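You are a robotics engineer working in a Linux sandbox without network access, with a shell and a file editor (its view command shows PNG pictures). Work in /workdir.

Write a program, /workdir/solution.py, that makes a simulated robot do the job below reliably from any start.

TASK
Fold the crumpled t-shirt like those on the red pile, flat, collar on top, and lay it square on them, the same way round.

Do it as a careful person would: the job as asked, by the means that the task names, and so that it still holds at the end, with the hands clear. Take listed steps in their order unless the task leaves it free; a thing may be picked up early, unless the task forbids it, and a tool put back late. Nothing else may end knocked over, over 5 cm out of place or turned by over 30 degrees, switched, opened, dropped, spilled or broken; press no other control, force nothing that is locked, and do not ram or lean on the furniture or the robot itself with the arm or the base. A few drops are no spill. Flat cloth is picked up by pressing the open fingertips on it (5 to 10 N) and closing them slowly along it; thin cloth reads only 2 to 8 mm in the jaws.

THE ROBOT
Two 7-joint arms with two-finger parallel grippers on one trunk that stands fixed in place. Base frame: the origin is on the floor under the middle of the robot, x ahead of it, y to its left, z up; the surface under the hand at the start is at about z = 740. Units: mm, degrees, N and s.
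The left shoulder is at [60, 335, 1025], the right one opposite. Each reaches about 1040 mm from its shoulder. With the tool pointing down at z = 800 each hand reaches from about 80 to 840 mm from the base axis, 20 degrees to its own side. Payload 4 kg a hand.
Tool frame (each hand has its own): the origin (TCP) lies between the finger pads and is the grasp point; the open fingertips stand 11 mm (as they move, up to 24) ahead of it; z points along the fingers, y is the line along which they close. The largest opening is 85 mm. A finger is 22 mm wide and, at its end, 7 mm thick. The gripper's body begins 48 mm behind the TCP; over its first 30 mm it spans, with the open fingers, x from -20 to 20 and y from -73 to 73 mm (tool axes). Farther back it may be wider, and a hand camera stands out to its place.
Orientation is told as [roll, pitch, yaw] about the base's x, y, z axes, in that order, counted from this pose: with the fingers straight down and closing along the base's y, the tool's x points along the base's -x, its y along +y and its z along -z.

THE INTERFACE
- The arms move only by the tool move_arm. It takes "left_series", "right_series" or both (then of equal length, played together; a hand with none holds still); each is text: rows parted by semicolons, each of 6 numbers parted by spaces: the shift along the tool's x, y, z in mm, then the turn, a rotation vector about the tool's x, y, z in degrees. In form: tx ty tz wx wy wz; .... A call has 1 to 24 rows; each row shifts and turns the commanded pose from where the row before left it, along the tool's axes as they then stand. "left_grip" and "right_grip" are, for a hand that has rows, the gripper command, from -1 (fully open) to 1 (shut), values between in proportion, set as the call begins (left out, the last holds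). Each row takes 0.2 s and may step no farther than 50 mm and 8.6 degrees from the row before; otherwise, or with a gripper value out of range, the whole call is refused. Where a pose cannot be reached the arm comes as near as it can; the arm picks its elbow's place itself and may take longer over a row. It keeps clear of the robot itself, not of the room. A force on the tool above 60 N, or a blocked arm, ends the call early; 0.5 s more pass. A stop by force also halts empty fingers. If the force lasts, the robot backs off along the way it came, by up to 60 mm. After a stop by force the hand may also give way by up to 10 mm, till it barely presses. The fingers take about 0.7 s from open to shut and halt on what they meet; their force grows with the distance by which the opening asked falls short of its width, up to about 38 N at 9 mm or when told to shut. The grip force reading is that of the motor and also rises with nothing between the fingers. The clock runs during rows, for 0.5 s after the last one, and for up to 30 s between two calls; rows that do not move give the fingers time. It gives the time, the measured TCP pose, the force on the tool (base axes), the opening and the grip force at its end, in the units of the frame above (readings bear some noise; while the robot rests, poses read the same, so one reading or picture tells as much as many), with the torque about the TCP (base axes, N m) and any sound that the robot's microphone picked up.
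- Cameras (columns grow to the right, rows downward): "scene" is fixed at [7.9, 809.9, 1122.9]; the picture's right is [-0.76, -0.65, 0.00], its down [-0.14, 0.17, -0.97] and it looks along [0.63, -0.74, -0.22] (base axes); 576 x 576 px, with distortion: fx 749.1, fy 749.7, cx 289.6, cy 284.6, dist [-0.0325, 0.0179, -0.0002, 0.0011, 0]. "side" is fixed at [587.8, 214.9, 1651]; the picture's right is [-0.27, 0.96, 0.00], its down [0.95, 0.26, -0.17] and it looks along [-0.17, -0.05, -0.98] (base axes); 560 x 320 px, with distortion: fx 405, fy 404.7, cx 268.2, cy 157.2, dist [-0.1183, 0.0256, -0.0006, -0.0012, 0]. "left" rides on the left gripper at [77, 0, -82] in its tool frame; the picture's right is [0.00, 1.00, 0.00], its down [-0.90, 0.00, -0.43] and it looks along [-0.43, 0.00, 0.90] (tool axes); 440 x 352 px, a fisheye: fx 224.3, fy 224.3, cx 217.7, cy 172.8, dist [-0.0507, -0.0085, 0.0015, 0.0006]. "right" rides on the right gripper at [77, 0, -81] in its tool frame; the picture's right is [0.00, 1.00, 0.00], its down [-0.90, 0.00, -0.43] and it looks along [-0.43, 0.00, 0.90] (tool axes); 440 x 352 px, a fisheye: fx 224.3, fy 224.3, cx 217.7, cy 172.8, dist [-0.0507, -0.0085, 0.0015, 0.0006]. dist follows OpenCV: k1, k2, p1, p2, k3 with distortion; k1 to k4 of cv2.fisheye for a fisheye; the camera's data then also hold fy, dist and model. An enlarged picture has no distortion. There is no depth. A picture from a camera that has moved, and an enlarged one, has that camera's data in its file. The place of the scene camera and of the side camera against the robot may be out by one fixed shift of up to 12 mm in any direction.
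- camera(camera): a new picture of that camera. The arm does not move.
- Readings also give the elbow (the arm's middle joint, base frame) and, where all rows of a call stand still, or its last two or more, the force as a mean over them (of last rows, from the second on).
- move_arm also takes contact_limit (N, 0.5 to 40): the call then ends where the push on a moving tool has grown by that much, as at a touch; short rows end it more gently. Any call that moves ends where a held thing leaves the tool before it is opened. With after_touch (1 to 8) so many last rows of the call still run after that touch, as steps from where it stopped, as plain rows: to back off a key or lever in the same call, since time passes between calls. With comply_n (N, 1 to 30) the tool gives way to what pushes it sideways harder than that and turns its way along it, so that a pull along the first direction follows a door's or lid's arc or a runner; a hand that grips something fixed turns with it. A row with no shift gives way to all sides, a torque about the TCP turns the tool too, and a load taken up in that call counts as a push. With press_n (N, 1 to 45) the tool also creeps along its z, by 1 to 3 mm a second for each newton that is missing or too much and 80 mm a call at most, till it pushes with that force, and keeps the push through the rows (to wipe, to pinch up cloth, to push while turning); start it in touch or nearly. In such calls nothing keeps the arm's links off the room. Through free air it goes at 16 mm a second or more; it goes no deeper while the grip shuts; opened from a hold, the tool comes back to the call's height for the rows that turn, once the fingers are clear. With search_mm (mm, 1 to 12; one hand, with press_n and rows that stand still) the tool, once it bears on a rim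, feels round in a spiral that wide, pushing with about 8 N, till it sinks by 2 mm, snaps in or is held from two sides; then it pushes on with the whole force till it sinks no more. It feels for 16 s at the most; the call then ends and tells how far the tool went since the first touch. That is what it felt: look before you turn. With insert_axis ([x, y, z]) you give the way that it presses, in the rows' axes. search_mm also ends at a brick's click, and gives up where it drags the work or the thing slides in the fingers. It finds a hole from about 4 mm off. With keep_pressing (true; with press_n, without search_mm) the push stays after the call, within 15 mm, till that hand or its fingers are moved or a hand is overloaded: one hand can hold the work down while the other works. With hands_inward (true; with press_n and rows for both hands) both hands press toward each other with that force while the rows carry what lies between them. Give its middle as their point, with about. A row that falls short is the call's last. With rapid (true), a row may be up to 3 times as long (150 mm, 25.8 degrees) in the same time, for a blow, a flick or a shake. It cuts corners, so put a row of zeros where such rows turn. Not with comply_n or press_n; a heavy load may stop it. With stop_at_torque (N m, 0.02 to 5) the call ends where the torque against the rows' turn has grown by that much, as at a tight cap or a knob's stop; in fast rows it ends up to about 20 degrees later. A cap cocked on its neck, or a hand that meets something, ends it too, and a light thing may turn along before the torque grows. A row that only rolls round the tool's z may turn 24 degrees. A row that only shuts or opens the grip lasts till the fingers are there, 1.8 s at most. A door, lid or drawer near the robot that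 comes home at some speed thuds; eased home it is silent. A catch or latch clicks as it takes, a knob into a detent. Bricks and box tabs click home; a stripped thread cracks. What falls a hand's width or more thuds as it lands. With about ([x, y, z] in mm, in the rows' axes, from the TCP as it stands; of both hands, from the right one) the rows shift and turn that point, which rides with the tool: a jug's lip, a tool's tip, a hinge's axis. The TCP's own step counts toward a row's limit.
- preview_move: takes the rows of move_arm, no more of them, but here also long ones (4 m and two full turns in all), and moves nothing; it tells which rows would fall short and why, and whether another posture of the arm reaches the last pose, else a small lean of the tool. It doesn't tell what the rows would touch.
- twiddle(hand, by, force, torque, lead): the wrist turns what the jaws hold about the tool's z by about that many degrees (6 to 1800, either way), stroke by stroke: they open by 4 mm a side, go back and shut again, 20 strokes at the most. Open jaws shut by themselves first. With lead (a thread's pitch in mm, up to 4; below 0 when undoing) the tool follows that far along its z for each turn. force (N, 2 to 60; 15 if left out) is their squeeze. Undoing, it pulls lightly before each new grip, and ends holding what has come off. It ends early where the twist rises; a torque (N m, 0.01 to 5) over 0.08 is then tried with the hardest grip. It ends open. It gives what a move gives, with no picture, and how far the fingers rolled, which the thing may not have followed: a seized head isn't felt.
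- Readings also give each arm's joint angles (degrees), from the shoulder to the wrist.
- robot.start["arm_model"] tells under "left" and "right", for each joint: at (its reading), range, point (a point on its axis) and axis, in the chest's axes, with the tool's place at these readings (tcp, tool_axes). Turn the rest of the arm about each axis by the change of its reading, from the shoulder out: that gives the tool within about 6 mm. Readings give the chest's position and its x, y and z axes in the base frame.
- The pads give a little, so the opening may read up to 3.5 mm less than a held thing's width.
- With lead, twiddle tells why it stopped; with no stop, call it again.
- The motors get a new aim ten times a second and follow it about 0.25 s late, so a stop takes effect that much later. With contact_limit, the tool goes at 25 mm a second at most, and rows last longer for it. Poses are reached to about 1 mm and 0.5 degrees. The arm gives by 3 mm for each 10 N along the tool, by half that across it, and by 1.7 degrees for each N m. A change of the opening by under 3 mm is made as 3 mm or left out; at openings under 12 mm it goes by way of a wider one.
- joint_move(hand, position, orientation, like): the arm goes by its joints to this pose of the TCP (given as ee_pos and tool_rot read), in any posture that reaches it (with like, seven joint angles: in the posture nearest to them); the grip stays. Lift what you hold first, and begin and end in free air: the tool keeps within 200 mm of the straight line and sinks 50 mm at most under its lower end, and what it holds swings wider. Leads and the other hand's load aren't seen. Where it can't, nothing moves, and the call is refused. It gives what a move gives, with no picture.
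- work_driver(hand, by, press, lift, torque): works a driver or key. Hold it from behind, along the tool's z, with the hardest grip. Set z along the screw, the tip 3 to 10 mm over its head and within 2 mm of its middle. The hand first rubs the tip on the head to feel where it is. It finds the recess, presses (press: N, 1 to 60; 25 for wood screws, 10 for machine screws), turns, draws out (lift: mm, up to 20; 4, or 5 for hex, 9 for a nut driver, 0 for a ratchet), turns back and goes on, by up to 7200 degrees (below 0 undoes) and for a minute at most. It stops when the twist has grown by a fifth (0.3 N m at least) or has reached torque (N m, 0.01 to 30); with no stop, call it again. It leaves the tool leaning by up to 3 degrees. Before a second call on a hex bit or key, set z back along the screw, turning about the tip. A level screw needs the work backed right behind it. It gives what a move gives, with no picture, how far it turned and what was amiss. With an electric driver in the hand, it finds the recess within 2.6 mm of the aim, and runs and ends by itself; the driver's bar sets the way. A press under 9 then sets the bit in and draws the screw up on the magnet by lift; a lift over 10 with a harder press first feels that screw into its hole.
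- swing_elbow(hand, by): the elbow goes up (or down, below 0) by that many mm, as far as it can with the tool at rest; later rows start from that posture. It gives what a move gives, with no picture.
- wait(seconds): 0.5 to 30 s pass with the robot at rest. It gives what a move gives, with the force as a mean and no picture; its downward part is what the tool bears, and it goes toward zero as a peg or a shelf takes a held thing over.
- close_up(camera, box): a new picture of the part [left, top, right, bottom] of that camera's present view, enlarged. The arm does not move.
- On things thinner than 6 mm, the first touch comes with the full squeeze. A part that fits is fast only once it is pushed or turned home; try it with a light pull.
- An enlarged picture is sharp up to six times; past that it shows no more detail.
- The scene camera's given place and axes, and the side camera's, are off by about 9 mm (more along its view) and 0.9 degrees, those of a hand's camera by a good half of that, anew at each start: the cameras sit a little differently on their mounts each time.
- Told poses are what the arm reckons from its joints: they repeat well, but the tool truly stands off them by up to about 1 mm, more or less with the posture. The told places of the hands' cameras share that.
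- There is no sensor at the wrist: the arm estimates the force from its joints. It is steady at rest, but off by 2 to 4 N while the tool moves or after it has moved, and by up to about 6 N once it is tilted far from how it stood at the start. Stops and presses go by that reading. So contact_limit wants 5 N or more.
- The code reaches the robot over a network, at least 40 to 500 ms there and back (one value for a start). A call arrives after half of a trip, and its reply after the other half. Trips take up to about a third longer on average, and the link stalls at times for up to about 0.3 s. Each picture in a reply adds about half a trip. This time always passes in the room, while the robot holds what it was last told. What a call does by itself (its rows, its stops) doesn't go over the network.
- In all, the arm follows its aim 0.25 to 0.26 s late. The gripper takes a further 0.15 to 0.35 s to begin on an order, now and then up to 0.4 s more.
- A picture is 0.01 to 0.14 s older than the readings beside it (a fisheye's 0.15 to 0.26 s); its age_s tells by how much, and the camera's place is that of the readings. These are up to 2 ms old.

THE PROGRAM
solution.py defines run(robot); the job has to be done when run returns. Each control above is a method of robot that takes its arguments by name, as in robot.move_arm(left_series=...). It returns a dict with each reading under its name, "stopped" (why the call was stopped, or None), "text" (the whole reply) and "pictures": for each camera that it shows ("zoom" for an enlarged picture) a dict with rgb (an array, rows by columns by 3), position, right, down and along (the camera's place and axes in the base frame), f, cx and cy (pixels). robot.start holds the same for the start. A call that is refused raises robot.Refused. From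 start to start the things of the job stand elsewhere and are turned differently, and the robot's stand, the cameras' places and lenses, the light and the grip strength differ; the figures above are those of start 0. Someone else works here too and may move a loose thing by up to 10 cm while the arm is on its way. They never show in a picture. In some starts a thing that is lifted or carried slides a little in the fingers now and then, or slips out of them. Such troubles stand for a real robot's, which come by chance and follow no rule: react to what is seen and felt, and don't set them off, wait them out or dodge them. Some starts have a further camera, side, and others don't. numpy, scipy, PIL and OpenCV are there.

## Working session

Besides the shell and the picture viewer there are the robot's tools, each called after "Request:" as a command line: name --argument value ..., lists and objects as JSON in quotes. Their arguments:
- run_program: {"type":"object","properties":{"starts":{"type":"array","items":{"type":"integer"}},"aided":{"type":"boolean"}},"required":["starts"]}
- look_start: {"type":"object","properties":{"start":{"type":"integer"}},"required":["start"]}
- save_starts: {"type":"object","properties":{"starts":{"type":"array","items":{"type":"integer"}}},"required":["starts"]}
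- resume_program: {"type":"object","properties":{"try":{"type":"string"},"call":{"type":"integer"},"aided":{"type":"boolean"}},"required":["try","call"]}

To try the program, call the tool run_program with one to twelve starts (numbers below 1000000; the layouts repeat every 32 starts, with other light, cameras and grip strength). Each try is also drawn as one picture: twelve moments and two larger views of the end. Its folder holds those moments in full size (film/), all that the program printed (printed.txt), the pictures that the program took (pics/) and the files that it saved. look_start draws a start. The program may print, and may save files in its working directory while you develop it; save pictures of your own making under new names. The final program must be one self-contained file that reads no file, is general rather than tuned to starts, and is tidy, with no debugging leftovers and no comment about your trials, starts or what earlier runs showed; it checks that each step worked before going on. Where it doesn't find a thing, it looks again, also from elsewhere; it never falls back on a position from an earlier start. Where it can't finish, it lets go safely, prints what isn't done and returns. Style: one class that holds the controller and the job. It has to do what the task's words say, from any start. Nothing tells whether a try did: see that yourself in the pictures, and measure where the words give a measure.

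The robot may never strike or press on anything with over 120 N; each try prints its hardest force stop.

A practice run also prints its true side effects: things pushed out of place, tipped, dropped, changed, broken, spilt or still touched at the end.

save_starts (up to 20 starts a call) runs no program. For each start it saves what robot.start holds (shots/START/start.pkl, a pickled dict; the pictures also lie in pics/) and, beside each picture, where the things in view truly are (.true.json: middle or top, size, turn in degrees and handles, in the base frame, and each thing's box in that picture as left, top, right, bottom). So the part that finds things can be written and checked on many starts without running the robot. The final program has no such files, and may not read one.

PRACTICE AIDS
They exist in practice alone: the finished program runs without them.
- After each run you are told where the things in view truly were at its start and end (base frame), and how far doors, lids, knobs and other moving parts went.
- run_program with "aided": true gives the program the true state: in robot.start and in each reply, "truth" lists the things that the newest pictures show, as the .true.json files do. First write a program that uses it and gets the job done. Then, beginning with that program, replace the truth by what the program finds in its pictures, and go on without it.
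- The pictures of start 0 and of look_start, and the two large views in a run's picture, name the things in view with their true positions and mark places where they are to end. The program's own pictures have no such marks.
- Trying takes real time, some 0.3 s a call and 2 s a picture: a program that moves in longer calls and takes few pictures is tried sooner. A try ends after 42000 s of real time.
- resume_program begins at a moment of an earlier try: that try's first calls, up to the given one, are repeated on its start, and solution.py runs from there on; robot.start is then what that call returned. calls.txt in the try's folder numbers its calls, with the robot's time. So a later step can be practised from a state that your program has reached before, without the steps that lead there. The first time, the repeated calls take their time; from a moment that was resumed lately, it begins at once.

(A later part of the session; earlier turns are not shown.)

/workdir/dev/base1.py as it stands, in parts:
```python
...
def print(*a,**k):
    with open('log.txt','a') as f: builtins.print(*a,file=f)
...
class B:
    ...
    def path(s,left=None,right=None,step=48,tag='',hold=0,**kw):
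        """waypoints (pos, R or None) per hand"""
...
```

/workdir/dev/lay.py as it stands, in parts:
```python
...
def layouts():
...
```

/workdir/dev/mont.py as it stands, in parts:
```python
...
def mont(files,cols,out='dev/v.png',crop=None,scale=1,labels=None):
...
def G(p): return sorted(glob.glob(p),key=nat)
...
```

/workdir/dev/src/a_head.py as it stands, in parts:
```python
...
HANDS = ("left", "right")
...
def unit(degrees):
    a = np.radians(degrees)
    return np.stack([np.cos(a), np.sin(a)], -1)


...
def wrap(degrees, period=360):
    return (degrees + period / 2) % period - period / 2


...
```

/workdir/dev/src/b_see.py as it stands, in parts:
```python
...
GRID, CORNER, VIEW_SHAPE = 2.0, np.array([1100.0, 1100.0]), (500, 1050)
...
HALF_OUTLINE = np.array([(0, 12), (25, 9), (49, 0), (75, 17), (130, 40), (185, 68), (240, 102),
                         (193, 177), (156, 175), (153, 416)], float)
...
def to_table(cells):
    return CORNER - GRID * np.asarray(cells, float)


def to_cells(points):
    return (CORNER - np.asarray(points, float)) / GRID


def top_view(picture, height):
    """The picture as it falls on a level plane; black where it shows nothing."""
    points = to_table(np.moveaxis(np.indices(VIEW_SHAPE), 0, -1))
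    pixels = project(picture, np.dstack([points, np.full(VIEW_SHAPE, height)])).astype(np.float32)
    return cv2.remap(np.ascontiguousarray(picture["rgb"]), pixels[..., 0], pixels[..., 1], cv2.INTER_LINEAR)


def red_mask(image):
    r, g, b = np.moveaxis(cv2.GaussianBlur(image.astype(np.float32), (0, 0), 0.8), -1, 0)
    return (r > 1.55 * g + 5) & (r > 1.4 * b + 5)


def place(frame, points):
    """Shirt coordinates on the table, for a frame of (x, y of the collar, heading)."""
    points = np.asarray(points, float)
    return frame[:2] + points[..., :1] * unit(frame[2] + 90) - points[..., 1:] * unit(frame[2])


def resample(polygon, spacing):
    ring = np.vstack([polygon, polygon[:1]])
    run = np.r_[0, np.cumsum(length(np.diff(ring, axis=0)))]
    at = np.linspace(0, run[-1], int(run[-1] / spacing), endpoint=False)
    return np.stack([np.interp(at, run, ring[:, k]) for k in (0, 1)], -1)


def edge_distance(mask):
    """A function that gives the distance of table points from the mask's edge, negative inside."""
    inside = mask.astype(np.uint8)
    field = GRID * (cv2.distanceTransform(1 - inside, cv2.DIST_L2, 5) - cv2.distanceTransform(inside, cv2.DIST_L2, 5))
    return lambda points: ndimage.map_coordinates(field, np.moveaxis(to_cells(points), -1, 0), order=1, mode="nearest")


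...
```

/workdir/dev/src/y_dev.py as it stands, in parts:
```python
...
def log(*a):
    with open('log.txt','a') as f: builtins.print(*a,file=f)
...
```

```bash
cd /workdir && cat dev/src/c_ctl.py dev/src/y_dev.py && cat dev/exp011.py dev/exp012.py dev/exp013.py dev/exp.py
```

```text
class Trouble(Exception):
    """A step didn't go as planned."""


class ShirtFolder:
    """The controller of both arms, and the job."""

    def __init__(self, robot):
        self.robot = robot
        self.state = dict(robot.start)
        self.table = 740.0

    # Moving the arms

    def call(self, control, **arguments):
        try:
            reply = getattr(self.robot, control)(**arguments)
        except self.robot.Refused as refusal:
            raise Trouble(f"{control} was refused: {refusal}") from None
        self.state.update(reply)
        return reply

    def pose(self, hand):
        axes = Rotation.from_euler("xyz", self.state[hand + "_tool_rot"], degrees=True).as_matrix() * [-1, 1, -1]
        yaw, roll, pitch = Rotation.from_matrix(axes * [1, -1, -1]).as_euler("ZXY", degrees=True)
        return np.r_[self.state[hand + "_ee_pos"] + tip_offset(axes), yaw, -pitch, roll]

    def rows_for(self, tracks, step, turn):
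        """The poses, row by row, that take the hands along their tracks together."""
        stops = {}
        for hand, track in tracks.items():
            stops[hand] = np.vstack([self.pose(hand), track])
            out = heading(stops[hand][:, :2] - SHOULDER[hand][:2])
            stops[hand][:, 3] = out + wrap(stops[hand][:, 3] - out)
        stops = np.stack(list(stops.values()), 1)
        rows = []
        for a, b in zip(stops, stops[1:]):
            for count in itertools.count(1):
                poses = np.linspace(a, b, count + 1)
                tcp, axes = tool_frame(poses)
                cosine = ((axes[1:] * axes[:-1]).sum((-1, -2)) - 1) / 2
                if length(np.diff(tcp, axis=0)).max() <= step and cosine.min() >= np.cos(np.radians(turn)):
                    break
            rows += list(poses[1:])
        return dict(zip(tracks, np.swapaxes(rows, 0, 1)))

    def series(self, hand, poses):
        tcp, axes = tool_frame(np.vstack([self.pose(hand), poses]))
        back = np.swapaxes(axes[:-1], 1, 2)
        shifts = (back @ np.diff(tcp, axis=0)[..., None])[..., 0]
        turns = Rotation.from_matrix(back @ axes[1:]).as_rotvec(degrees=True)
        return ";".join(" ".join(f"{v:.3f}" for v in row) for row in np.hstack([shifts, turns]))

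    def move(self, tracks, step=45, opening=None, rest=0, **options):
        """Takes the hands through their poses; raises Trouble unless they arrive."""
        if step > 50:
            options["rapid"] = True
        if opening is not None:
            options.update({hand + "_grip": 1 - 2 * opening / 85 for hand in tracks})
        rows = self.rows_for(tracks, step, 22 if step > 50 else 7.5)
        rows = {hand: np.vstack([poses] + [poses[-1:]] * rest) for hand, poses in rows.items()}
        for first in range(0, len(next(iter(rows.values()))), 24):
            part = {hand: poses[first:first + 24] for hand, poses in rows.items()}
            reply = self.call("move_arm", **{hand + "_series": self.series(hand, poses)
                                             for hand, poses in part.items()}, **options)
            if reply["stopped"]:
                raise Trouble(f"the arm stopped: {reply['stopped']}")
            for hand, poses in part.items():
                if length(self.pose(hand)[:3] - poses[-1, :3]) > 14:
                    raise Trouble(f"the {hand} hand fell short")

    def grip(self, hands, opening, **options):
        self.call("move_arm", **{hand + "_series": "0 0 0 0 0 0" for hand in hands},
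                  **{hand + "_grip": 1 - 2 * opening / 85 for hand in hands}, **options)

    def holds(self, hand):
        return self.state[hand + "_width"] > 0.7

    def eased(self, tracks, give=(25, 25, 25)):
        """The tracks, with the hands turned as far as reach and clearance demand."""
        count = len(next(iter(tracks.values())))
        wanted = {hand: np.array(tracks.get(hand, [self.pose(hand)] * count), float) for hand in HANDS}
        gives = {hand: np.broadcast_to(give, (count, 3)) * float(hand in tracks) for hand in HANDS}
        poses = ease(wanted, gives, self.table)[0]
        return {hand: poses[hand] for hand in tracks}

    def parked(self, hand):
        return np.array([330, SIDE[hand] * 620, self.table + 330, SIDE[hand] * 45, 0, 0], float)

    def travel(self, goals, **options):
        """A quick move through free air."""
        self.move(self.eased({hand: [pose] for hand, pose in goals.items()}), step=135, **options)

    def look(self, centre, hand=None, half=300, height=None):
        """A top view of the table round a place, from a hand held over it."""
        hand = hand or ("left" if centre[1] > 0 else "right")
        out = heading(centre - SHOULDER[hand][:2])
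        far = length(centre - SHOULDER[hand][:2])
        back = max(45, far - 600)
        pitch = 18 + np.degrees(np.arctan2(back - 45, 520))
        pose = np.r_[centre - back * unit(out), self.table + 440, out, pitch, 0]
        self.travel({hand: pose, OTHER[hand]: self.parked(OTHER[hand])}, opening=85, rest=2)
        picture = self.call("camera", camera=hand)["pictures"][hand]
        height = height or self.table + 3
        rim = project(picture, np.c_[centre + half * unit(np.arange(0, 360, 30)), np.full(12, height)])
        size = picture["rgb"].shape[1::-1]
        box = np.r_[np.clip(rim.min(0), 0, size), np.clip(rim.max(0), 0, size)]
        return top_view(self.call("close_up", camera=hand, box=[int(v) for v in box])["pictures"]["zoom"], height)

    def pinch(self, plan, opening=32):
        """Goes to the first pose of the plan, comes down to the second and pinches the cloth up."""
        self.move({hand: poses[:1] for hand, poses in plan.items()}, step=135, opening=opening)
        self.move({hand: [poses[1] + [0, 0, 12, 0, 0, 0], poses[1]] for hand, poses in plan.items()})
        self.grip(list(plan), 0)
        if not all(self.holds(hand) for hand in plan):
            raise Trouble("a pinch missed the cloth")

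    def carry(self, plan, opening=32, step=40, release=26):
        """Pinches, follows the plan, lets go at its last pose but one and rises to the last."""
        self.pinch(plan, opening)
        self.move({hand: poses[2:-1] for hand, poses in plan.items()}, step=step)
        held = all(self.holds(hand) for hand in plan)
        self.grip(list(plan), release)
        self.move({hand: poses[-1:] for hand, poses in plan.items()})
        return held

import time,os,re,builtins,pickle,traceback
np.set_printoptions(suppress=True,precision=1,linewidth=200)
def log(*a):
    with open('log.txt','a') as f: builtins.print(*a,file=f)
class Dev(ShirtFolder):
    def __init__(s,robot):
        super().__init__(robot); s.t0=time.time(); s.n=0; s.calls=0
        m=re.search(r'start(\d+)',os.getcwd()); s.id=int(m.group(1)) if m else -1
    def call(s,control,**kw):
        r=super().call(control,**kw); s.calls+=1; l=s.state
        if control in('camera','close_up'): return r
        st=[f.name for f in traceback.extract_stack()[:-1] if f.filename==traceback.extract_stack()[-1].filename]
        n=max([v.count(';')+1 for k,v in kw.items() if k.endswith('series')]+[0])
        log(f"[{time.time()-s.t0:5.0f}] #{s.calls} t={l['t']:.1f} {'>'.join(st[-3:])} {n}r {l['stopped'] or ''}",*[f"{h[0].upper()}{s.pose(h).round().astype(int).tolist()} F{l[h+'_ft_force']} w{l[h+'_width']}" for h in HANDS if h+'_series' in kw or kw.get('hand')==h])
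        for ln in r['text'].split('\n'):
            if not re.match(r'(t:|left_|right_|chest|left joints|right joints)',ln): log('      !',ln)
        return r
    def truth(s):
        t=s.state.get('truth')
        if t is None: return None
        if isinstance(t,dict): t=t['things']
        for x in t:
            if 'lies_open' in x: log('   truth',{k:v for k,v in x.items() if k not in('name','box','corners')}); return x
    def look(s,centre,*a,**k):
        v=super().look(centre,*a,**k); s.truth(); s.n+=1; s.view=v
        cv2.imwrite(f'v{s.n:02d}.png',v[:,:,::-1]); c=to_cells(centre).astype(int)+200
        cv2.imwrite(f'c{s.n:02d}.png',np.pad(v,((200,200),(200,200),(0,0)))[c[0]-160:c[0]+160,c[1]-160:c[1]+160,::-1]); return v
def blob(v,near):
    l,n=ndimage.label(red_mask(v)); ks=[k for k in range(1,n+1) if (l==k).sum()>1000]
    k=min(ks,key=lambda k:length(to_table(np.argwhere(l==k).mean(0))-near)); return ndimage.binary_fill_holes(l==k)
def hem_lay(b,A,B,mid,a,D=250):
    """A: the corner on the frame's left, B: on its right, as it lies; lay so that the collar heads toward a"""
    a0=heading(A-B)-90; T=[]; z=b.table
    a=a0+wrap(a-a0); hem=mid-208*unit(a)
    for s,C in((1,A),(-1,B)):
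        g=C-s*26*unit(a0+90)+12*unit(a0); n=s*D/2*unit(a+90)
        T.append([[*g,z+60,a0,0,0],[*g,z-0.5,a0,0,0],[*(g+60*unit(a0)),z+110,a0,0,0],[*(hem+n+420*unit(a)),z+440,a,0,0],[*(hem+n+455*unit(a)),z+405,a,0,0],[*(hem+n+100*unit(a)),z+55,a,0,0],[*(hem+n+12*unit(a)),z+5,a,0,0],[*(hem+n),z+70,a,0,0]])
    give=np.array([(20,40,10),(15,40,0),(25,40,30),(25,50,40),(25,50,40),(20,40,30),(15,30,15),(30,40,40)],float)
    c,left,P=best_plan(T,give,z); log('plan',c,left,P); return b.carry(P,step=47,release=30)
def tuck(b,fr,s,line,drag,H):
    T=[];z=b.table
    for y in(42,402):
        T.append([[*place(fr,(s*(line+dx),y)),z+h,fr[2],0,-s*r] for dx,h,r in((0,60,0),(0,-.5,0),(-0.8*H,H,0),(-0.95*H,H-5,0),(drag-85,55,20),(drag-35,20,30),(drag,6,30),(drag-10,70,15))])
    give=np.array([(20,40,10),(15,40,0),(15,40,30),(15,40,30),(15,40,20),(15,40,20),(15,40,20),(30,40,40)],float)
    c,left,P=best_plan(T,give,z); log('plan',c,left,P); return b.carry(P,step=35,opening=30,release=24)
def run(robot):
    b=Dev(robot); t=b.truth(); C=np.array(t['own_corners'])[:,:2]; c=np.array(t['centre'][:2]); A,B=C[:2]
    if (c-B)@unit(heading(A-B)-90)<0: A,B=B,A
    mid=np.array([520,90.])
    hem_lay(b,A,B,mid,180)
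    m=blob(b.look(mid),mid); fr,_,e=fit_outline(m,np.r_[mid+208*unit(180),180]); log('fit',fr,np.abs(e).mean())
    tuck(b,fr,1,94,20,185)
    m=blob(b.look(mid),mid); fr,l,e=fit_outline(m,fr,[(1,94)]); log('fit',fr,l,np.abs(e).mean())
    tuck(b,fr,-1,188-l[0],20,160)
    m=blob(b.look(mid),mid); fr,l,e=fit_outline(m,fr,[(-1,94),(1,94)]); log('fit',fr,l,np.abs(e).mean())
def hem_lay(b,A,B,mid,a,D=250):
    """A: the corner on the frame's left, B: on its right, as it lies; lay so that the collar heads toward a"""
    a0=heading(A-B)-90; T=[]; z=b.table
    a=a0+wrap(a-a0); hem=mid-208*unit(a)
    for s,C in((1,A),(-1,B)):
        g=C-s*26*unit(a0+90)+12*unit(a0); n=s*D/2*unit(a+90)
        T.append([[*g,z+60,a0,0,0],[*g,z-0.5,a0,0,0],[*(g+60*unit(a0)),z+110,a0,0,0],[*(hem+n+420*unit(a)),z+440,a,0,0],[*(hem+n+455*unit(a)),z+405,a,0,0],[*(hem+n+100*unit(a)),z+55,a,0,0],[*(hem+n+12*unit(a)),z+5,a,0,0],[*(hem+n),z+70,a,0,0]])
    give=np.array([(20,40,10),(15,40,0),(25,40,30),(25,50,40),(25,50,40),(20,40,30),(15,30,15),(30,40,40)],float)
    c,left,P=best_plan(T,give,z); log('plan',c,left,P); return b.carry(P,step=47,release=30)
def tuck(b,fr,s,line,drag,H):
    T=[];z=b.table
    for y in(42,402):
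        T.append([[*place(fr,(s*(line+dx),y)),z+h,fr[2],0,-s*r] for dx,h,r in((0,60,0),(0,-.5,0),(-0.8*H,H,0),(-0.95*H,H-5,0),(drag-85,55,20),(drag-35,20,30),(drag,6,30),(drag-10,70,15))])
    give=np.array([(20,40,10),(15,40,0),(15,40,30),(15,40,30),(15,40,20),(15,40,20),(15,40,20),(30,40,40)],float)
    c,left,P=best_plan(T,give,z); log('plan',c,left,P); return b.carry(P,step=35,opening=30,release=24)

def half(b,fr,goal,top,fold=229,X=74):
    T=[]; z=b.table; a0=fr[2]; goal=goal.copy(); goal[2]=a=a0+wrap(goal[2]-a0)
    for s in(1,-1):
        x=s*X
        T.append([[*place(fr,(x,fold)),z+60,a0,0,0],[*place(fr,(x,fold)),z+1,a0,0,0],[*place(fr,(x,fold-130)),z+190,a0,0,0],[*place(fr,(x,fold-170)),top+250,a0,0,0],
          [*place(goal,(x,-45)),top+245,a,0,0],[*place(goal,(x,-45)),top+205,a,0,0],[*place(goal,(x,fold-80)),top+50,a,20,0],[*place(goal,(x,fold-14)),top+6,a,35,0],[*place(goal,(x,fold+10)),top+60,a,25,0]])
    give=np.array([(20,10,30),(12,0,30),(15,30,20),(15,40,25),(15,40,25),(15,40,25),(12,25,20),(10,20,15),(30,40,40)],float)
    T=np.array(T)
    # closing along the axis: the hand's yaw is across it
    T[...,3]+=90; T[...,5]=-T[...,4]; T[...,4]=0; give=give[:,[0,2,1]]
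    c,left,P=best_plan(T,give,z); log('plan',c,left,P); return b.carry(P,step=35,opening=30,release=24)
def run(robot):
    b=Dev(robot); t=b.truth()
    c=np.array([520,-338.]); goal=np.r_[c+114*unit(-112),-112]
    half(b,np.array([298,78,181.]),goal,782)
    b.look(c,height=800,half=200)
    b.travel({'right':np.array([330,-330,860,0,55,0.])},rest=1); b.call('camera',camera='right')
def hem_lay(b,A,B,mid,a,D=250):
    """A: the corner on the frame's left, B: on its right, as it lies; lay so that the collar heads toward a"""
    a0=heading(A-B)-90; T=[]; z=b.table
    a=a0+wrap(a-a0); hem=mid-208*unit(a)
    for s,C in((1,A),(-1,B)):
        g=C-s*26*unit(a0+90)+12*unit(a0); n=s*D/2*unit(a+90)
        T.append([[*g,z+60,a0,0,0],[*g,z-0.5,a0,0,0],[*(g+60*unit(a0)),z+110,a0,0,0],[*(hem+n+420*unit(a)),z+440,a,0,0],[*(hem+n+455*unit(a)),z+405,a,0,0],[*(hem+n+100*unit(a)),z+55,a,0,0],[*(hem+n+12*unit(a)),z+5,a,0,0],[*(hem+n),z+70,a,0,0]])
    give=np.array([(20,40,10),(15,40,0),(25,40,30),(25,50,40),(25,50,40),(20,40,30),(15,30,15),(30,40,40)],float)
    c,left,P=best_plan(T,give,z); log('plan',c,left,P); return b.carry(P,step=47,release=30)
def tuck(b,fr,s,line,drag,H):
    T=[];z=b.table
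    for y in(42,402):
        T.append([[*place(fr,(s*(line+dx),y)),z+h,fr[2],0,-s*r] for dx,h,r in((0,60,0),(0,-.5,0),(-0.8*H,H,0),(-0.95*H,H-5,0),(drag-85,55,20),(drag-35,20,30),(drag,6,30),(drag-10,70,15))])
    give=np.array([(20,40,10),(15,40,0),(15,40,30),(15,40,30),(15,40,20),(15,40,20),(15,40,20),(30,40,40)],float)
    c,left,P=best_plan(T,give,z); log('plan',c,left,P); return b.carry(P,step=35,opening=30,release=24)

def half(b,fr,goal,top,fold=229,X=74):
    T=[]; z=b.table; a0=fr[2]; goal=goal.copy(); goal[2]=a=a0+wrap(goal[2]-a0)
    for s in(1,-1):
        x=s*X
        T.append([[*place(fr,(x,fold)),z+60,a0,0,0],[*place(fr,(x,fold)),z+1,a0,0,0],[*place(fr,(x,fold-130)),z+190,a0,0,0],[*place(fr,(x,fold-170)),top+250,a0,0,0],
          [*place(goal,(x,-45)),top+245,a,0,0],[*place(goal,(x,-45)),top+205,a,0,0],[*place(goal,(x,fold-80)),top+50,a,20,0],[*place(goal,(x,fold-14)),top+6,a,35,0],[*place(goal,(x,fold+10)),top+60,a,25,0]])
    give=np.array([(20,10,30),(12,0,30),(15,30,20),(15,40,25),(15,40,25),(15,40,25),(12,25,20),(10,20,15),(30,40,40)],float)
    T=np.array(T)
    # closing along the axis: the hand's yaw is across it
    T[...,3]+=90; T[...,5]=-T[...,4]; T[...,4]=0; give=give[:,[0,2,1]]
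    c,left,P=best_plan(T,give,z); log('plan',c,left,P); return b.carry(P,step=35,opening=30,release=24)

def run(robot):
    b=Dev(robot); t=b.truth(); fr=np.array([298,80,181.]); z=740; fold=229
    V={'left':(-60,50),'right':(88,40)}; P={}
    for h,(x,w) in V.items():
        yaw=SIDE[h]*90
        P[h]=np.array([[*place(fr,(x,y)),z+k,yaw,-8,0] for y,k in((fold,60),(fold,10),(fold,-1),(fold-60,120),(fold-100,260),(fold-100,215),(fold+70,50),(fold+135,6),(fold+150,70))])
    b.move({h:P[h][:1] for h in P},step=135,**{h+'_grip':1-2*V[h][1]/85 for h in V})
    b.move({h:P[h][1:3] for h in P}); b.grip(HANDS,0)
    b.move({h:P[h][3:5] for h in P},step=35,rest=2)
    for c in('scene','side','left','right'): b.call('camera',camera=c)
    b.truth()
    b.move({h:P[h][5:8] for h in P},step=35); b.grip(HANDS,24); b.move({h:P[h][8:] for h in P})
    b.look(np.array([560,80.]),half=200)
def run(robot):
    b=Dev(robot); out={'start':{k:v for k,v in robot.start.items() if k!='pictures'}}
    for h in HANDS:
        tcp,axes=tool_frame([400,SIDE[h]*380,1190,0,20,0])
        b.call('joint_move',hand=h,position=[float(v) for v in tcp],orientation=[float(v) for v in Rotation.from_matrix(axes*[-1,1,-1]).as_euler('xyz',degrees=True)],like=[0,10,0,75,0,75,0])
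    b.call('wait',seconds=0.5)
    T=[]
    for h in HANDS:
        r=b.call('camera',camera=h); out[h]=r['pictures'][h]; t=r['truth']; T+=t['things'] if isinstance(t,dict) else t
    out['truth']=T
    pile=[t for t in T if t['name'].startswith('folded')][0]; heap=[t for t in T if t['name'].startswith('red')][0]
    b.look(np.array(pile['centre'][:2]),half=220,height=780); out['pile']=b.state['pictures']['zoom']
    b.look(np.array(heap['centre'][:2]),half=300); out['heap']=b.state['pictures']['zoom']
    r=robot.preview_move(left_series='0 0 -900 0 0 0;0 0 900 0 0 0',right_series='0 0 0 0 0 0;0 0 0 0 0 0'); log(r)
    r=robot.preview_move(left_series='0 0 10 0 0 0'); log(r)
    pickle.dump(out,open('survey.pkl','wb'))
```

```bash
cd /workdir && cat dev/mont.py dev/show.sh dev/lay.py; cat runs/014_start1/log.txt | cut -c1-900; ls runs/014_start0 runs/014_start0/pics; python3 dev/mont.py 'runs/014_start*/pics/*_right.png' 6 0.6
```

```text
import sys,glob,cv2,numpy as np,re
def mont(files,cols,out='dev/v.png',crop=None,scale=1,labels=None):
    T=[]
    for i,f in enumerate(files):
        im=cv2.imread(f) if isinstance(f,str) else f
        if crop: im=im[crop[0]:crop[1],crop[2]:crop[3]]
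        if scale!=1: im=cv2.resize(im,None,fx=scale,fy=scale,interpolation=cv2.INTER_AREA if scale<1 else cv2.INTER_CUBIC)
        im=np.ascontiguousarray(im)
        lab=labels[i] if labels else (re.sub(r'runs/|start|pics/|\.png|\.jpg','',f) if isinstance(f,str) else '')
        cv2.putText(im,lab,(3,13),0,0.45,(0,0,0),3); cv2.putText(im,lab,(3,13),0,0.45,(0,255,255),1); T.append(im)
    h=max(t.shape[0] for t in T); w=max(t.shape[1] for t in T)
    T=[np.pad(t,((0,h-t.shape[0]),(0,w-t.shape[1]),(0,0))) for t in T]
    while len(T)%cols: T.append(T[0]*0)
    cv2.imwrite(out,np.vstack([np.hstack(T[i:i+cols]) for i in range(0,len(T),cols)]))
def nat(s): return [int(x) if x.isdigit() else x for x in re.split(r'(\d+)',s)]
def G(p): return sorted(glob.glob(p),key=nat)
if __name__=='__main__':
    a=sys.argv
    mont(G(a[1]),int(a[2]),scale=float(a[3]) if len(a)>3 else 1,crop=[int(v) for v in a[4].split(',')] if len(a)>4 else None)
cd /workdir; d=$(ls -d runs/* | tail -1); date; echo $d; grep -v '^       \[' $d/log.txt| cut -c1-230
python3 - <<P
import sys,glob; sys.path.insert(0,'dev')
from mont import *
fs=G('$d/pics/*.png'); n=${1:-6}
mont(fs[-n:],${2:-3})
P
import json,glob,numpy as np,pickle
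def layouts():
    L={}
    for k in range(32):
        th={}
        for f in glob.glob(f'shots/{k}/pics/*.true.json'):
            for t in json.load(open(f))['things']:
                th[(t['name'],round(t['centre'][2]))]=t
        top=[t for (n,z),t in th.items() if n.startswith('folded') and z>765]
        heap=[t for (n,z),t in th.items() if n.startswith('red')]
        L[k]=(top[0] if top else None,heap[0] if heap else None,list(th))
    return L
if __name__=='__main__':
    for k,(p,h,n) in layouts().items():
        if p is None: print(k,n); continue
        c=np.array(p['centre'][:2]); a=p['yaw']+90; a=(a+180)%360-180; u=np.array([np.cos(np.radians(a)),np.sin(np.radians(a))]); v=np.array([-u[1],u[0]])
        SL=np.array([60,335]); SR=np.array([60,-335])
        print(k,c,round(a),'heap',h and h['centre'][:2],'L-collar %.0f L-fold %.0f R-collar %.0f'%(np.linalg.norm(c+70*u+65*v-SL),np.linalg.norm(c-95*u+65*v-SL),np.linalg.norm(c+70*u-65*v-SR)))
[    5] #1 t=7.5 run 0r  L[400, 380, 1190, 0, 20, 0] F[1.0, -1.2, -1.8] w85.2
[    9] #2 t=14.7 run 0r  R[399, -380, 1190, 0, 20, 0] F[-0.3, 1.1, -0.3] w85.2
[   10] #3 t=15.7 run 0r 
[   12] #6 t=17.5 look>travel>move 5r  L[330, 620, 1069, 45, 0, 0] F[2.1, -0.2, -1.1] w85.2 R[351, -358, 1179, -4, 18, 0] F[0.0, 0.9, -0.6] w85.2
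   truth {'centre': [451.0, -53.0, 766.0], 'top_z': 813.0, 'own_corners': [[467.0, -63.0, 741.0], [445.0, 0.0, 741.0], [430.0, 40.0, 745.0], [502.0, -138.0, 741.0]], 'lies_open': 0.24, 'neck': [472.0, 60.0, 741.0]}
[   14] #9 t=19.3 look>travel>move 5r  L[331, 620, 1070, 45, 0, 0] F[0.8, -0.3, -1.1] w85.2 R[414, -79, 1181, 36, 18, 0] F[-2.2, 1.2, -0.3] w85.2
   truth {'centre': [451.0, -53.0, 766.0], 'top_z': 813.0, 'own_corners': [[467.0, -63.0, 741.0], [445.0, 0.0, 741.0], [430.0, 40.0, 745.0], [502.0, -138.0, 741.0]], 'lies_open': 0.24, 'neck': [472.0, 60.0, 741.0]}
{'stopped': None, 'text': 'left hand would fall short: row 1, 2 (row 1: joint 6 at its end (1 is at the shoulder); short by 726.0 mm and 1.0 degrees; another posture of the arm reaches the last pose)', 'left hand would fall short': 'row 1, 2 (row 1: joint 6 at its end (1 is at the shoulder); short by 726.0 mm and 1.0 degrees; another posture of the arm reaches the last pose)', 'truth': [{'name': 'red kids t-shirt', 'centre': [451.0, -53.0, 766.0], 'corners': [[348.0, 3.0, 745.0], [375.0, -119.0, 771.0], [532.0, -161.0, 747.0], [505.0, 48.0, 748.0]], 'top_z': 813.0, 'own_corners': [[467.0, -63.0, 741.0], [445.0, 0.0, 741.0], [430.0, 40.0, 745.0], [502.0, -138.0, 741.0]], 'lies_open': 0.24, 'neck': [472.0, 60.0, 741.0]}], 'pictures': {}}
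{'stopped': None, 'text': 'every row is in reach', 'every row is in reach': '', 'truth': [{'name': 'red kids t-shirt', 'centre': [451.0, -53.0, 766.0], 'corners': [[348.0, 3.0, 745.0], [375.0, -119.0, 771.0], [532.0, -161.0, 747.0], [505.0, 48.0, 748.0]], 'top_z': 813.0, 'own_corners': [[467.0, -63.0, 741.0], [445.0, 0.0, 741.0], [430.0, 40.0, 745.0], [502.0, -138.0, 741.0]], 'lies_open': 0.24, 'neck': [472.0, 60.0, 741.0]}], 'pictures': {}}
runs/014_start0:
calls.txt
film
film.png
log.txt
pics
printed.txt
solution.py

runs/014_start0/pics:
000_left.json
000_left.png
000_right.json
000_right.png
000_scene.json
000_scene.png
000_side.json
000_side.png
006_left.json
006_left.png
007_right.json
007_right.png
```

```bash
cd /workdir && python3 - <<'P'
import sys; sys.path.insert(0,'dev')
from mont import *
fs=[]
for k in range(12):
    a=[f for f in G(f'runs/014_start{k}/pics/*_left.png') if '000_' not in f][0]; b=[f for f in G(f'runs/014_start{k}/pics/*_right.png') if '000_' not in f][0]
    fs+=[a,b]
mont(fs,6,scale=0.7)
P
```

```text
(no output)
```

View /workdir/dev/v.png

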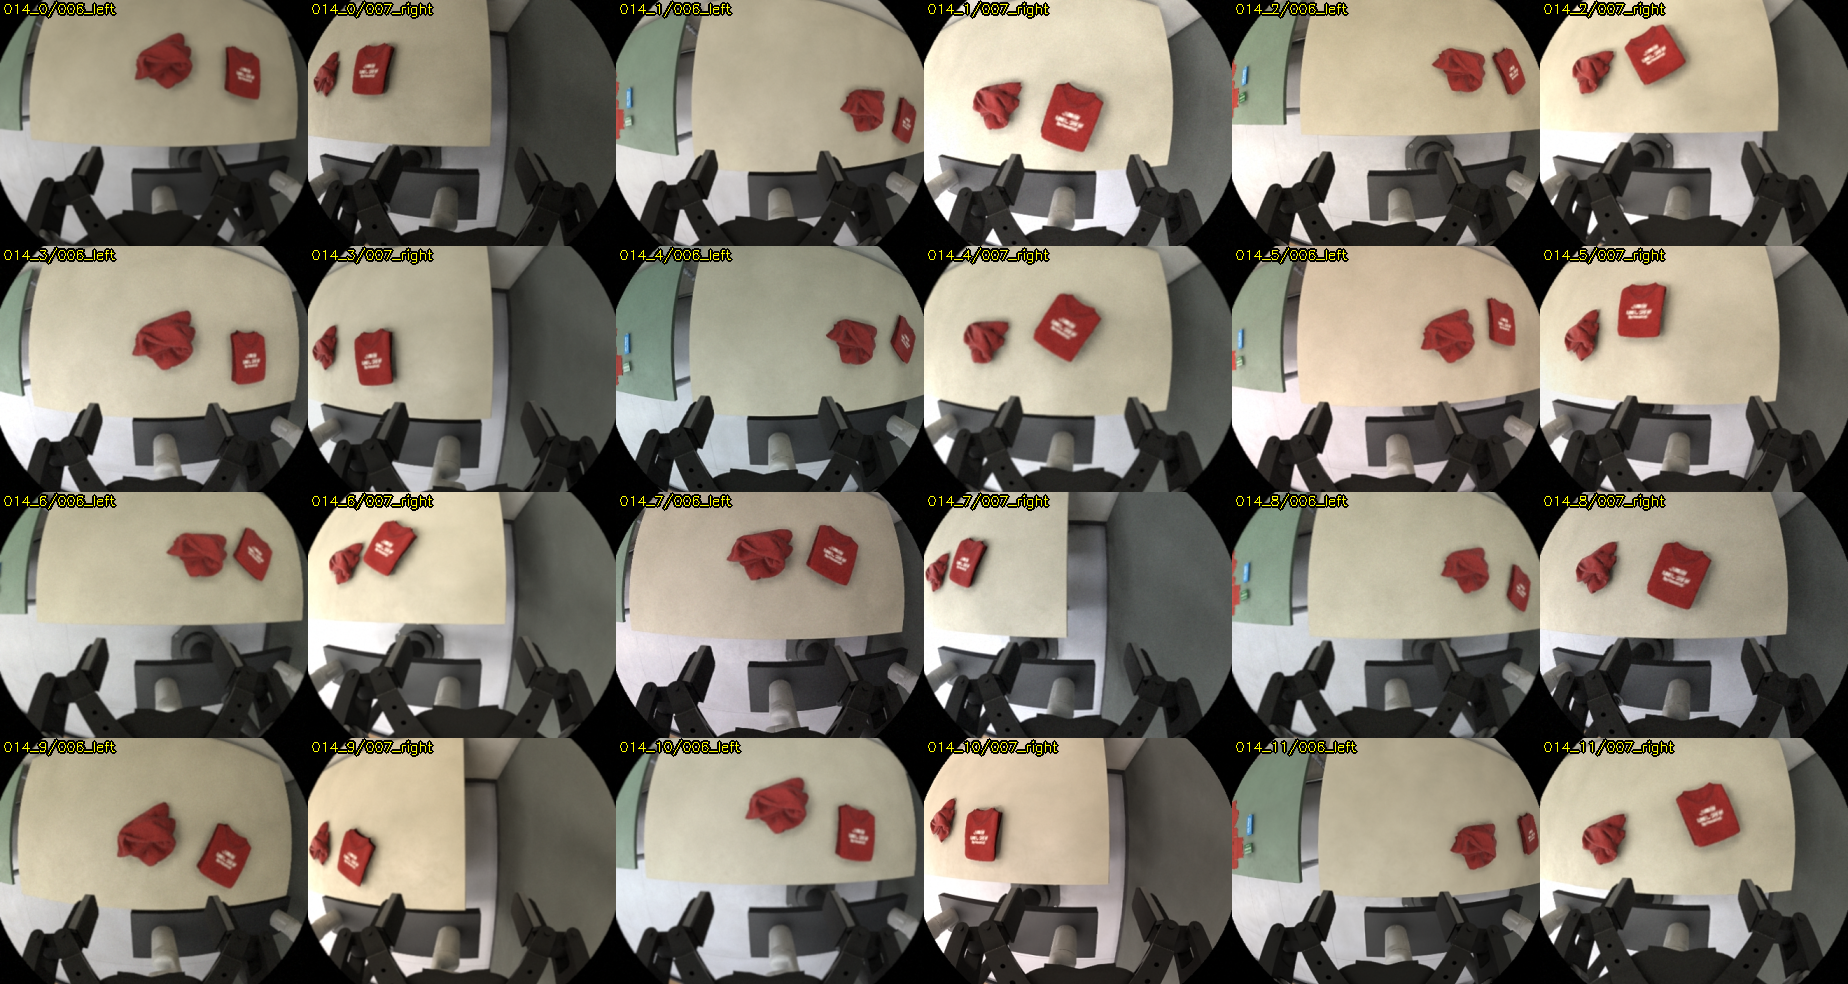

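```bash
cd /workdir && cat runs/014_start0/pics/006_left.json; cat > dev/lib.py <<'P'
import sys,glob,json,pickle,time
sys.path.insert(0,'/workdir/dev')
from mont import mont,G
for f in sorted(glob.glob('/workdir/dev/src/*.py')): exec(compile(open(f).read(),f,'exec'))
def pic(f):
    p=json.load(open(f[:-4]+'.json')); p['rgb']=cv2.imread(f)[:,:,::-1].copy(); return p
def crop(v,c,h=160):
    c=to_cells(c).astype(int)+300
    return np.ascontiguousarray(np.pad(v,((300,300),(300,300),(0,0)))[c[0]-h:c[0]+h,c[1]-h:c[1]+h])
def draw(v,pts,col=(0,255,0),closed=True):
    cv2.polylines(v,[np.round(to_cells(pts)[:,::-1]*8).astype(np.int32)],closed,col,1,cv2.LINE_AA,3)
def dot(v,p,col=(0,255,0),r=3): cv2.circle(v,tuple(int(x) for x in to_cells(p)[::-1]),r,col,-1)
P
python3 - <<'P'
import sys; sys.path.insert(0,'dev')
from lib import *
S=pickle.load(open('runs/014_start1/survey.pkl','rb'))
print([t for t in S['truth'] if t['name'].startswith('fold')])
v=top_view(S['pile'],782); t=[t for t in S['truth'] if t['name'].startswith('fold')][0]
a=cv2.resize(crop(v,np.array(t['centre'][:2]),90),None,fx=4,fy=4,interpolation=cv2.INTER_CUBIC)
b=cv2.resize(S['pile']['rgb'],None,fx=1.3,fy=1.3)
print(S['pile']['rgb'].shape)
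mont([a[...,::-1],b[...,::-1]],2)
P
```

```text
{"position": [436.1, 379.0, 1317.7], "right": [0.0032, -1.0, -0.0001], "down": [-0.9957, -0.0032, 0.0925], "along": [-0.0925, -0.0001, -0.9957], "f": 224.3, "cx": 217.7, "cy": 172.8, "fy": 224.3, "dist": [-0.0507, -0.0085, 0.0015, 0.0006], "model": "fisheye", "age_s": 0.242}[{'name': 'folded kids t-shirt', 'centre': [396.0, -361.0, 771.0], 'size': [189.0, 229.0, 21.0], 'yaw': -109.0, 'tilt': 0, 'foot_top_z': [761.0, 782.0]}, {'name': 'folded kids t-shirt', 'centre': [396.0, -361.0, 771.0], 'size': [189.0, 229.0, 21.0], 'yaw': -109.0, 'tilt': 0, 'foot_top_z': [761.0, 782.0]}]
(440, 440, 3)
```

View /workdir/dev/v.png

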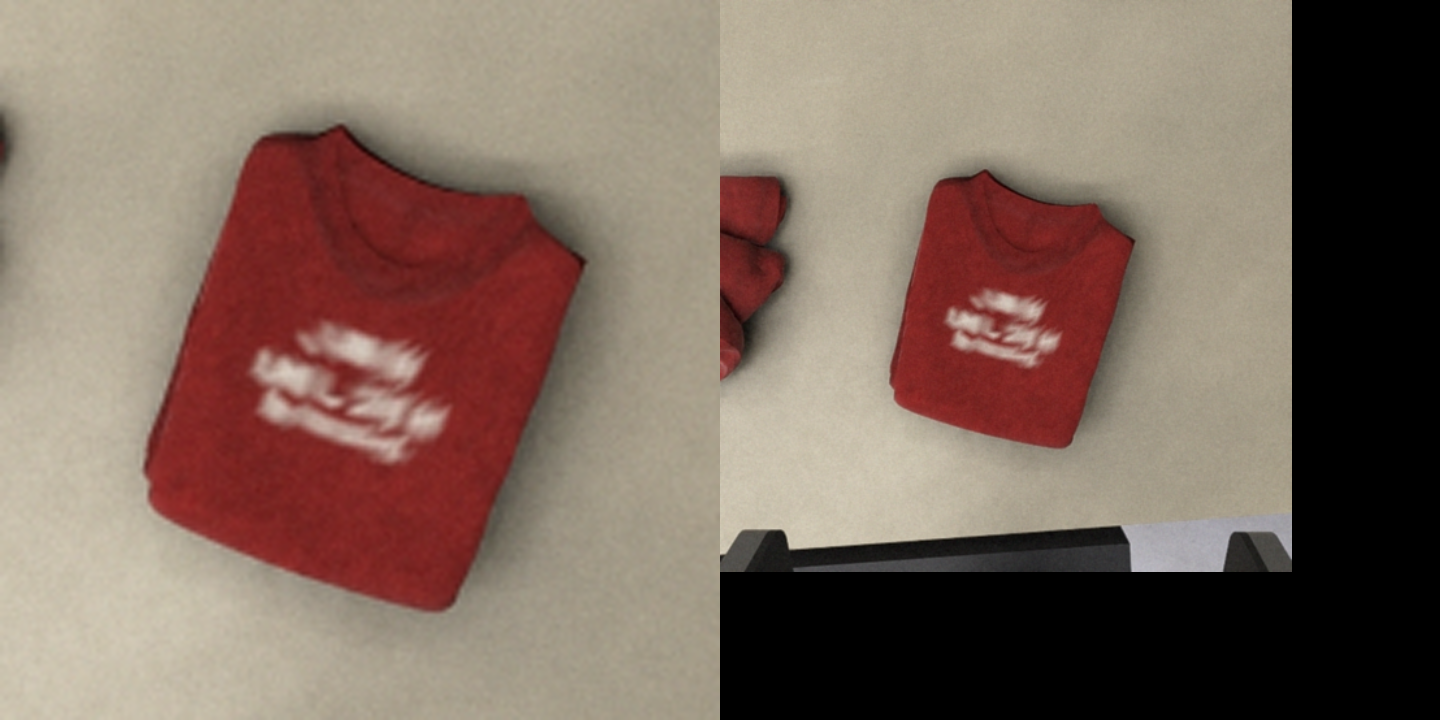

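```bash
cd /workdir && cat >> dev/src/b_see.py <<'P'


def regions(mask, least):
    """The connected parts of a mask that cover so many square millimetres, the largest first."""
    labels, count = ndimage.label(mask)
    sizes = np.bincount(labels.ravel(), minlength=count + 1)[1:] * GRID ** 2
    return [labels == k + 1 for k in np.argsort(-sizes) if sizes[k] >= least]


def middle(mask):
    return to_table(np.argwhere(mask).mean(0))


def filled(polygon):
    mask = np.zeros(VIEW_SHAPE, np.uint8)
    cv2.fillPoly(mask, [np.round(to_cells(polygon)[:, ::-1] * 16).astype(np.int32)], 1, shift=4)
    return mask > 0


def grown(mask, by):
    return cv2.distanceTransform((~mask).astype(np.uint8), cv2.DIST_L2, 5) * GRID <= by


def cloth_and_print(view):
    """Where a top view shows cloth, and where the white print on it."""
    red = red_mask(view)
    cloth = red.copy()
    for hole in regions(ndimage.binary_fill_holes(red) & ~red, 0):
        if hole.sum() * GRID ** 2 < 5000:
            cloth |= hole
    return cloth, cloth & ~red


def packet_outline(width, depth):
    """The outline of a folded shirt."""
    half = np.vstack([HALF_OUTLINE[:4], (width / 2, np.interp(width / 2, *HALF_OUTLINE[:7].T)),
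                      (width / 2, depth - 6), (width / 2 - 6, depth)])
    return np.vstack([half, half[:0:-1] * [-1, 1]])


def fit_packet(mask, centre, headings, size=(182, 220)):
    """Frame, width and depth of the folded shirt round that place, and the fit's mean error."""
    distance = edge_distance(mask)
    points = resample(packet_outline(*size), 6)

    def misfit(p):
        return np.r_[distance(place(p[:3], points * p[3:] / size)), 0.3 * (p[3:] - size)]

    fits = []
    for a in headings:
        p = np.r_[centre + size[1] / 2 * unit(a), a, size]
        for scale in (10, 3):
            p = optimize.least_squares(misfit, p, loss="cauchy", f_scale=scale, x_scale=[1, 1, 0.4, 1, 1]).x
        fits.append((p[:3], p[3:], np.minimum(np.abs(misfit(p)), 8).mean()))
    return min(fits, key=lambda fit: fit[2])


def find_pile(view):
    """The best fit of a folded shirt round any print in the view, or None."""
    cloth, white = cloth_and_print(view)
    fits = [fit_packet(cloth, middle(part & white), range(0, 360, 45))
            for part in regions(grown(white, 12), 3000)]
    fits = [fit for fit in fits if fit[2] < 4]
    return min(fits, key=lambda fit: fit[2]) if fits else None
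P
cat > dev/t.py <<'P'
import sys; sys.path.insert(0,'dev')
from lib import *
from lay import layouts
L=layouts(); T=[]
for k in range(12):
    for h in HANDS:
        f=[f for f in G(f'runs/014_start{k}/pics/*_{h}.png') if '000_' not in f][0]
        v=top_view(pic(f),775); t0=time.time(); r=find_pile(v); p=L[k][0]
        if r is None: print(k,h,None); T.append(crop(v,np.array(p['centre'][:2]),100)[...,::-1]); continue
        fr,sz,e=r; c=place(fr,(0,sz[1]/2))
        print(k,h,c-p['centre'][:2],round(wrap(fr[2]-p['yaw']-90),1),sz,round(e,2),round(time.time()-t0,2))
        draw(v,place(fr,packet_outline(*sz))); T.append(crop(v,c,100)[...,::-1])
mont(T,8)
P
python3 dev/t.py
```

```text
0 left [-5.7 19.1] -0.7 [181.4 207.6] 2.27 0.14
0 right [5.5 5.1] -1.5 [184.1 217.9] 3.15 0.14
1 left [-7.7 26.1] -1.9 [201.9 208.8] 2.61 0.14
1 right [2.1 2.5] -0.8 [176.1 217.1] 2.02 0.15
2 left [-9.3 -5.5] -90.5 [214.2 215.2] 3.22 0.13
2 right [ 3.2 10.5] 0.3 [177.5 216.8] 2.2 0.16
3 left [-11.1   8.9] 178.5 [187.  213.5] 3.07 0.14
3 right [-5.4  3.6] -2.4 [183.  219.3] 3.16 0.15
4 left [-4.8 22.9] -1.5 [193.1 216.5] 2.76 0.18
4 right [0.9 5.1] -0.2 [173.1 213.2] 2.33 0.2
5 left [-5.6 14.9] -0.9 [197.2 213.9] 2.41 0.18
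5 right [1.3 4.9] -1.0 [180.  216.3] 2.69 0.15
6 left [-1.   6.1] 0.3 [180.2 214.4] 2.27 0.13
6 right [  4.7 -11.9] -0.5 [176.4 213.9] 2.98 0.13
7 left [3.1 0.9] -0.8 [184.5 219.7] 1.93 0.15
7 right [ 4.4 -2. ] -0.7 [184.2 214.4] 3.37 0.15
8 left [-7.6 24. ] -1.7 [191.4 207.5] 2.68 0.14
8 right [ 4.3 11.6] -0.3 [177.3 217.8] 2.15 0.16
9 left [-3.6  8.9] -0.8 [184.1 215.5] 2.09 0.14
9 right [-5.   4.4] 88.3 [215.2 187.4] 3.46 0.16
10 left [-6.   4.5] 178.8 [187.2 213.8] 2.84 0.13
10 right [ 0.3 -5.7] -3.1 [182.4 219.1] 3.65 0.12
11 left [-16.4  19.4] -91.5 [209.  216.8] 3.25 0.16
11 right [6.6 9.9] -0.4 [178.3 214.4] 1.96 0.18
```

View /workdir/dev/v.png

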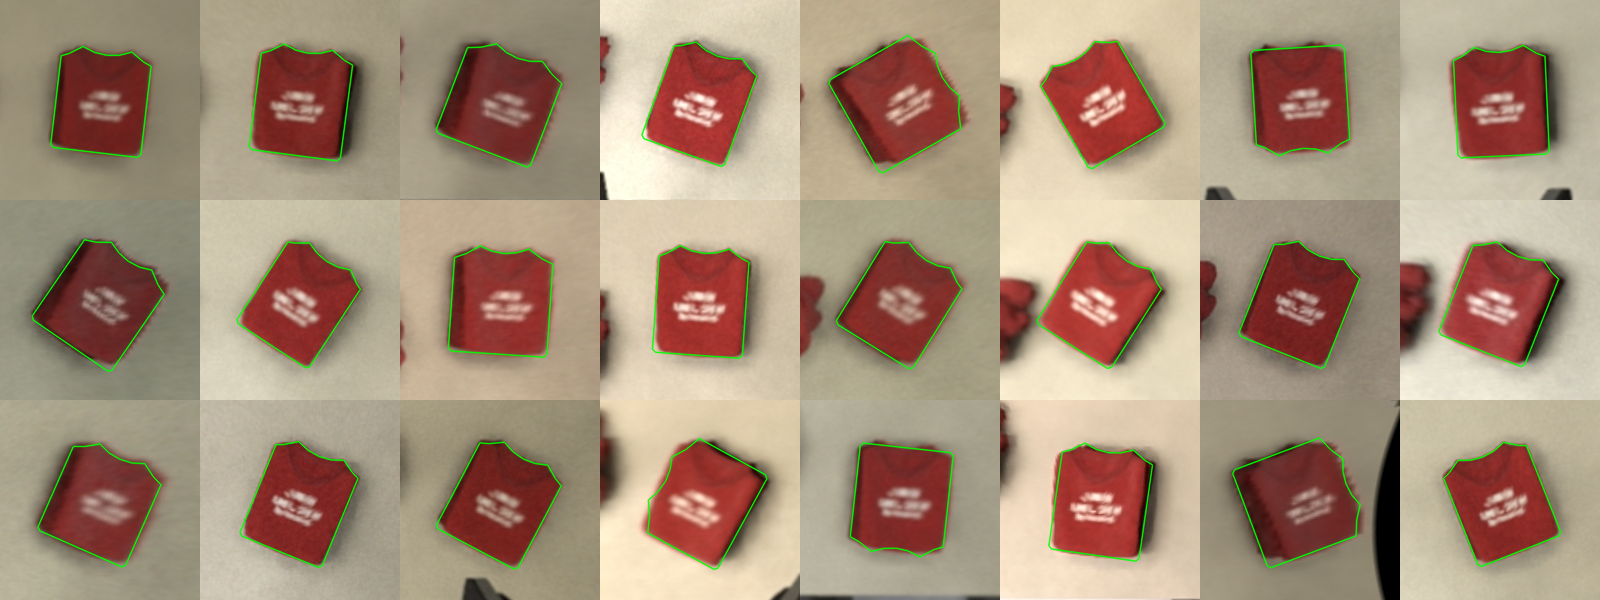

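```bash
cd /workdir && cat > dev/t.py <<'P'
import sys; sys.path.insert(0,'dev')
from lib import *
from lay import layouts
L=layouts(); T=[]
def table_edges(views, inside):
    row, column = to_cells(inside).astype(int)
    steps=[]
    for view in views:
        shade=np.log(cv2.GaussianBlur(view.astype(np.float32),(0,0),1.2)+8)
        hidden=grown(red_mask(view)&(np.abs(np.indices(VIEW_SHAPE)[1]-column)<250),30)|grown(view.max(-1)<45,16)
        shade[hidden]=np.nan
        steps.append([np.abs(np.roll(shade,3,k)-np.roll(shade,-3,k)).max(-1) for k in (0,1)])
    return np.array(steps)
import warnings; warnings.simplefilter('ignore')
for k in range(12):
    V=[top_view(pic([f for f in G(f'runs/014_start{k}/pics/*_{h}.png') if '000_' not in f][0]),740) for h in HANDS]
    T+=[v[...,::-1] for v in V]
mont(T[:12],4,scale=0.45)
P
python3 dev/t.py
```

```text
(no output)
```

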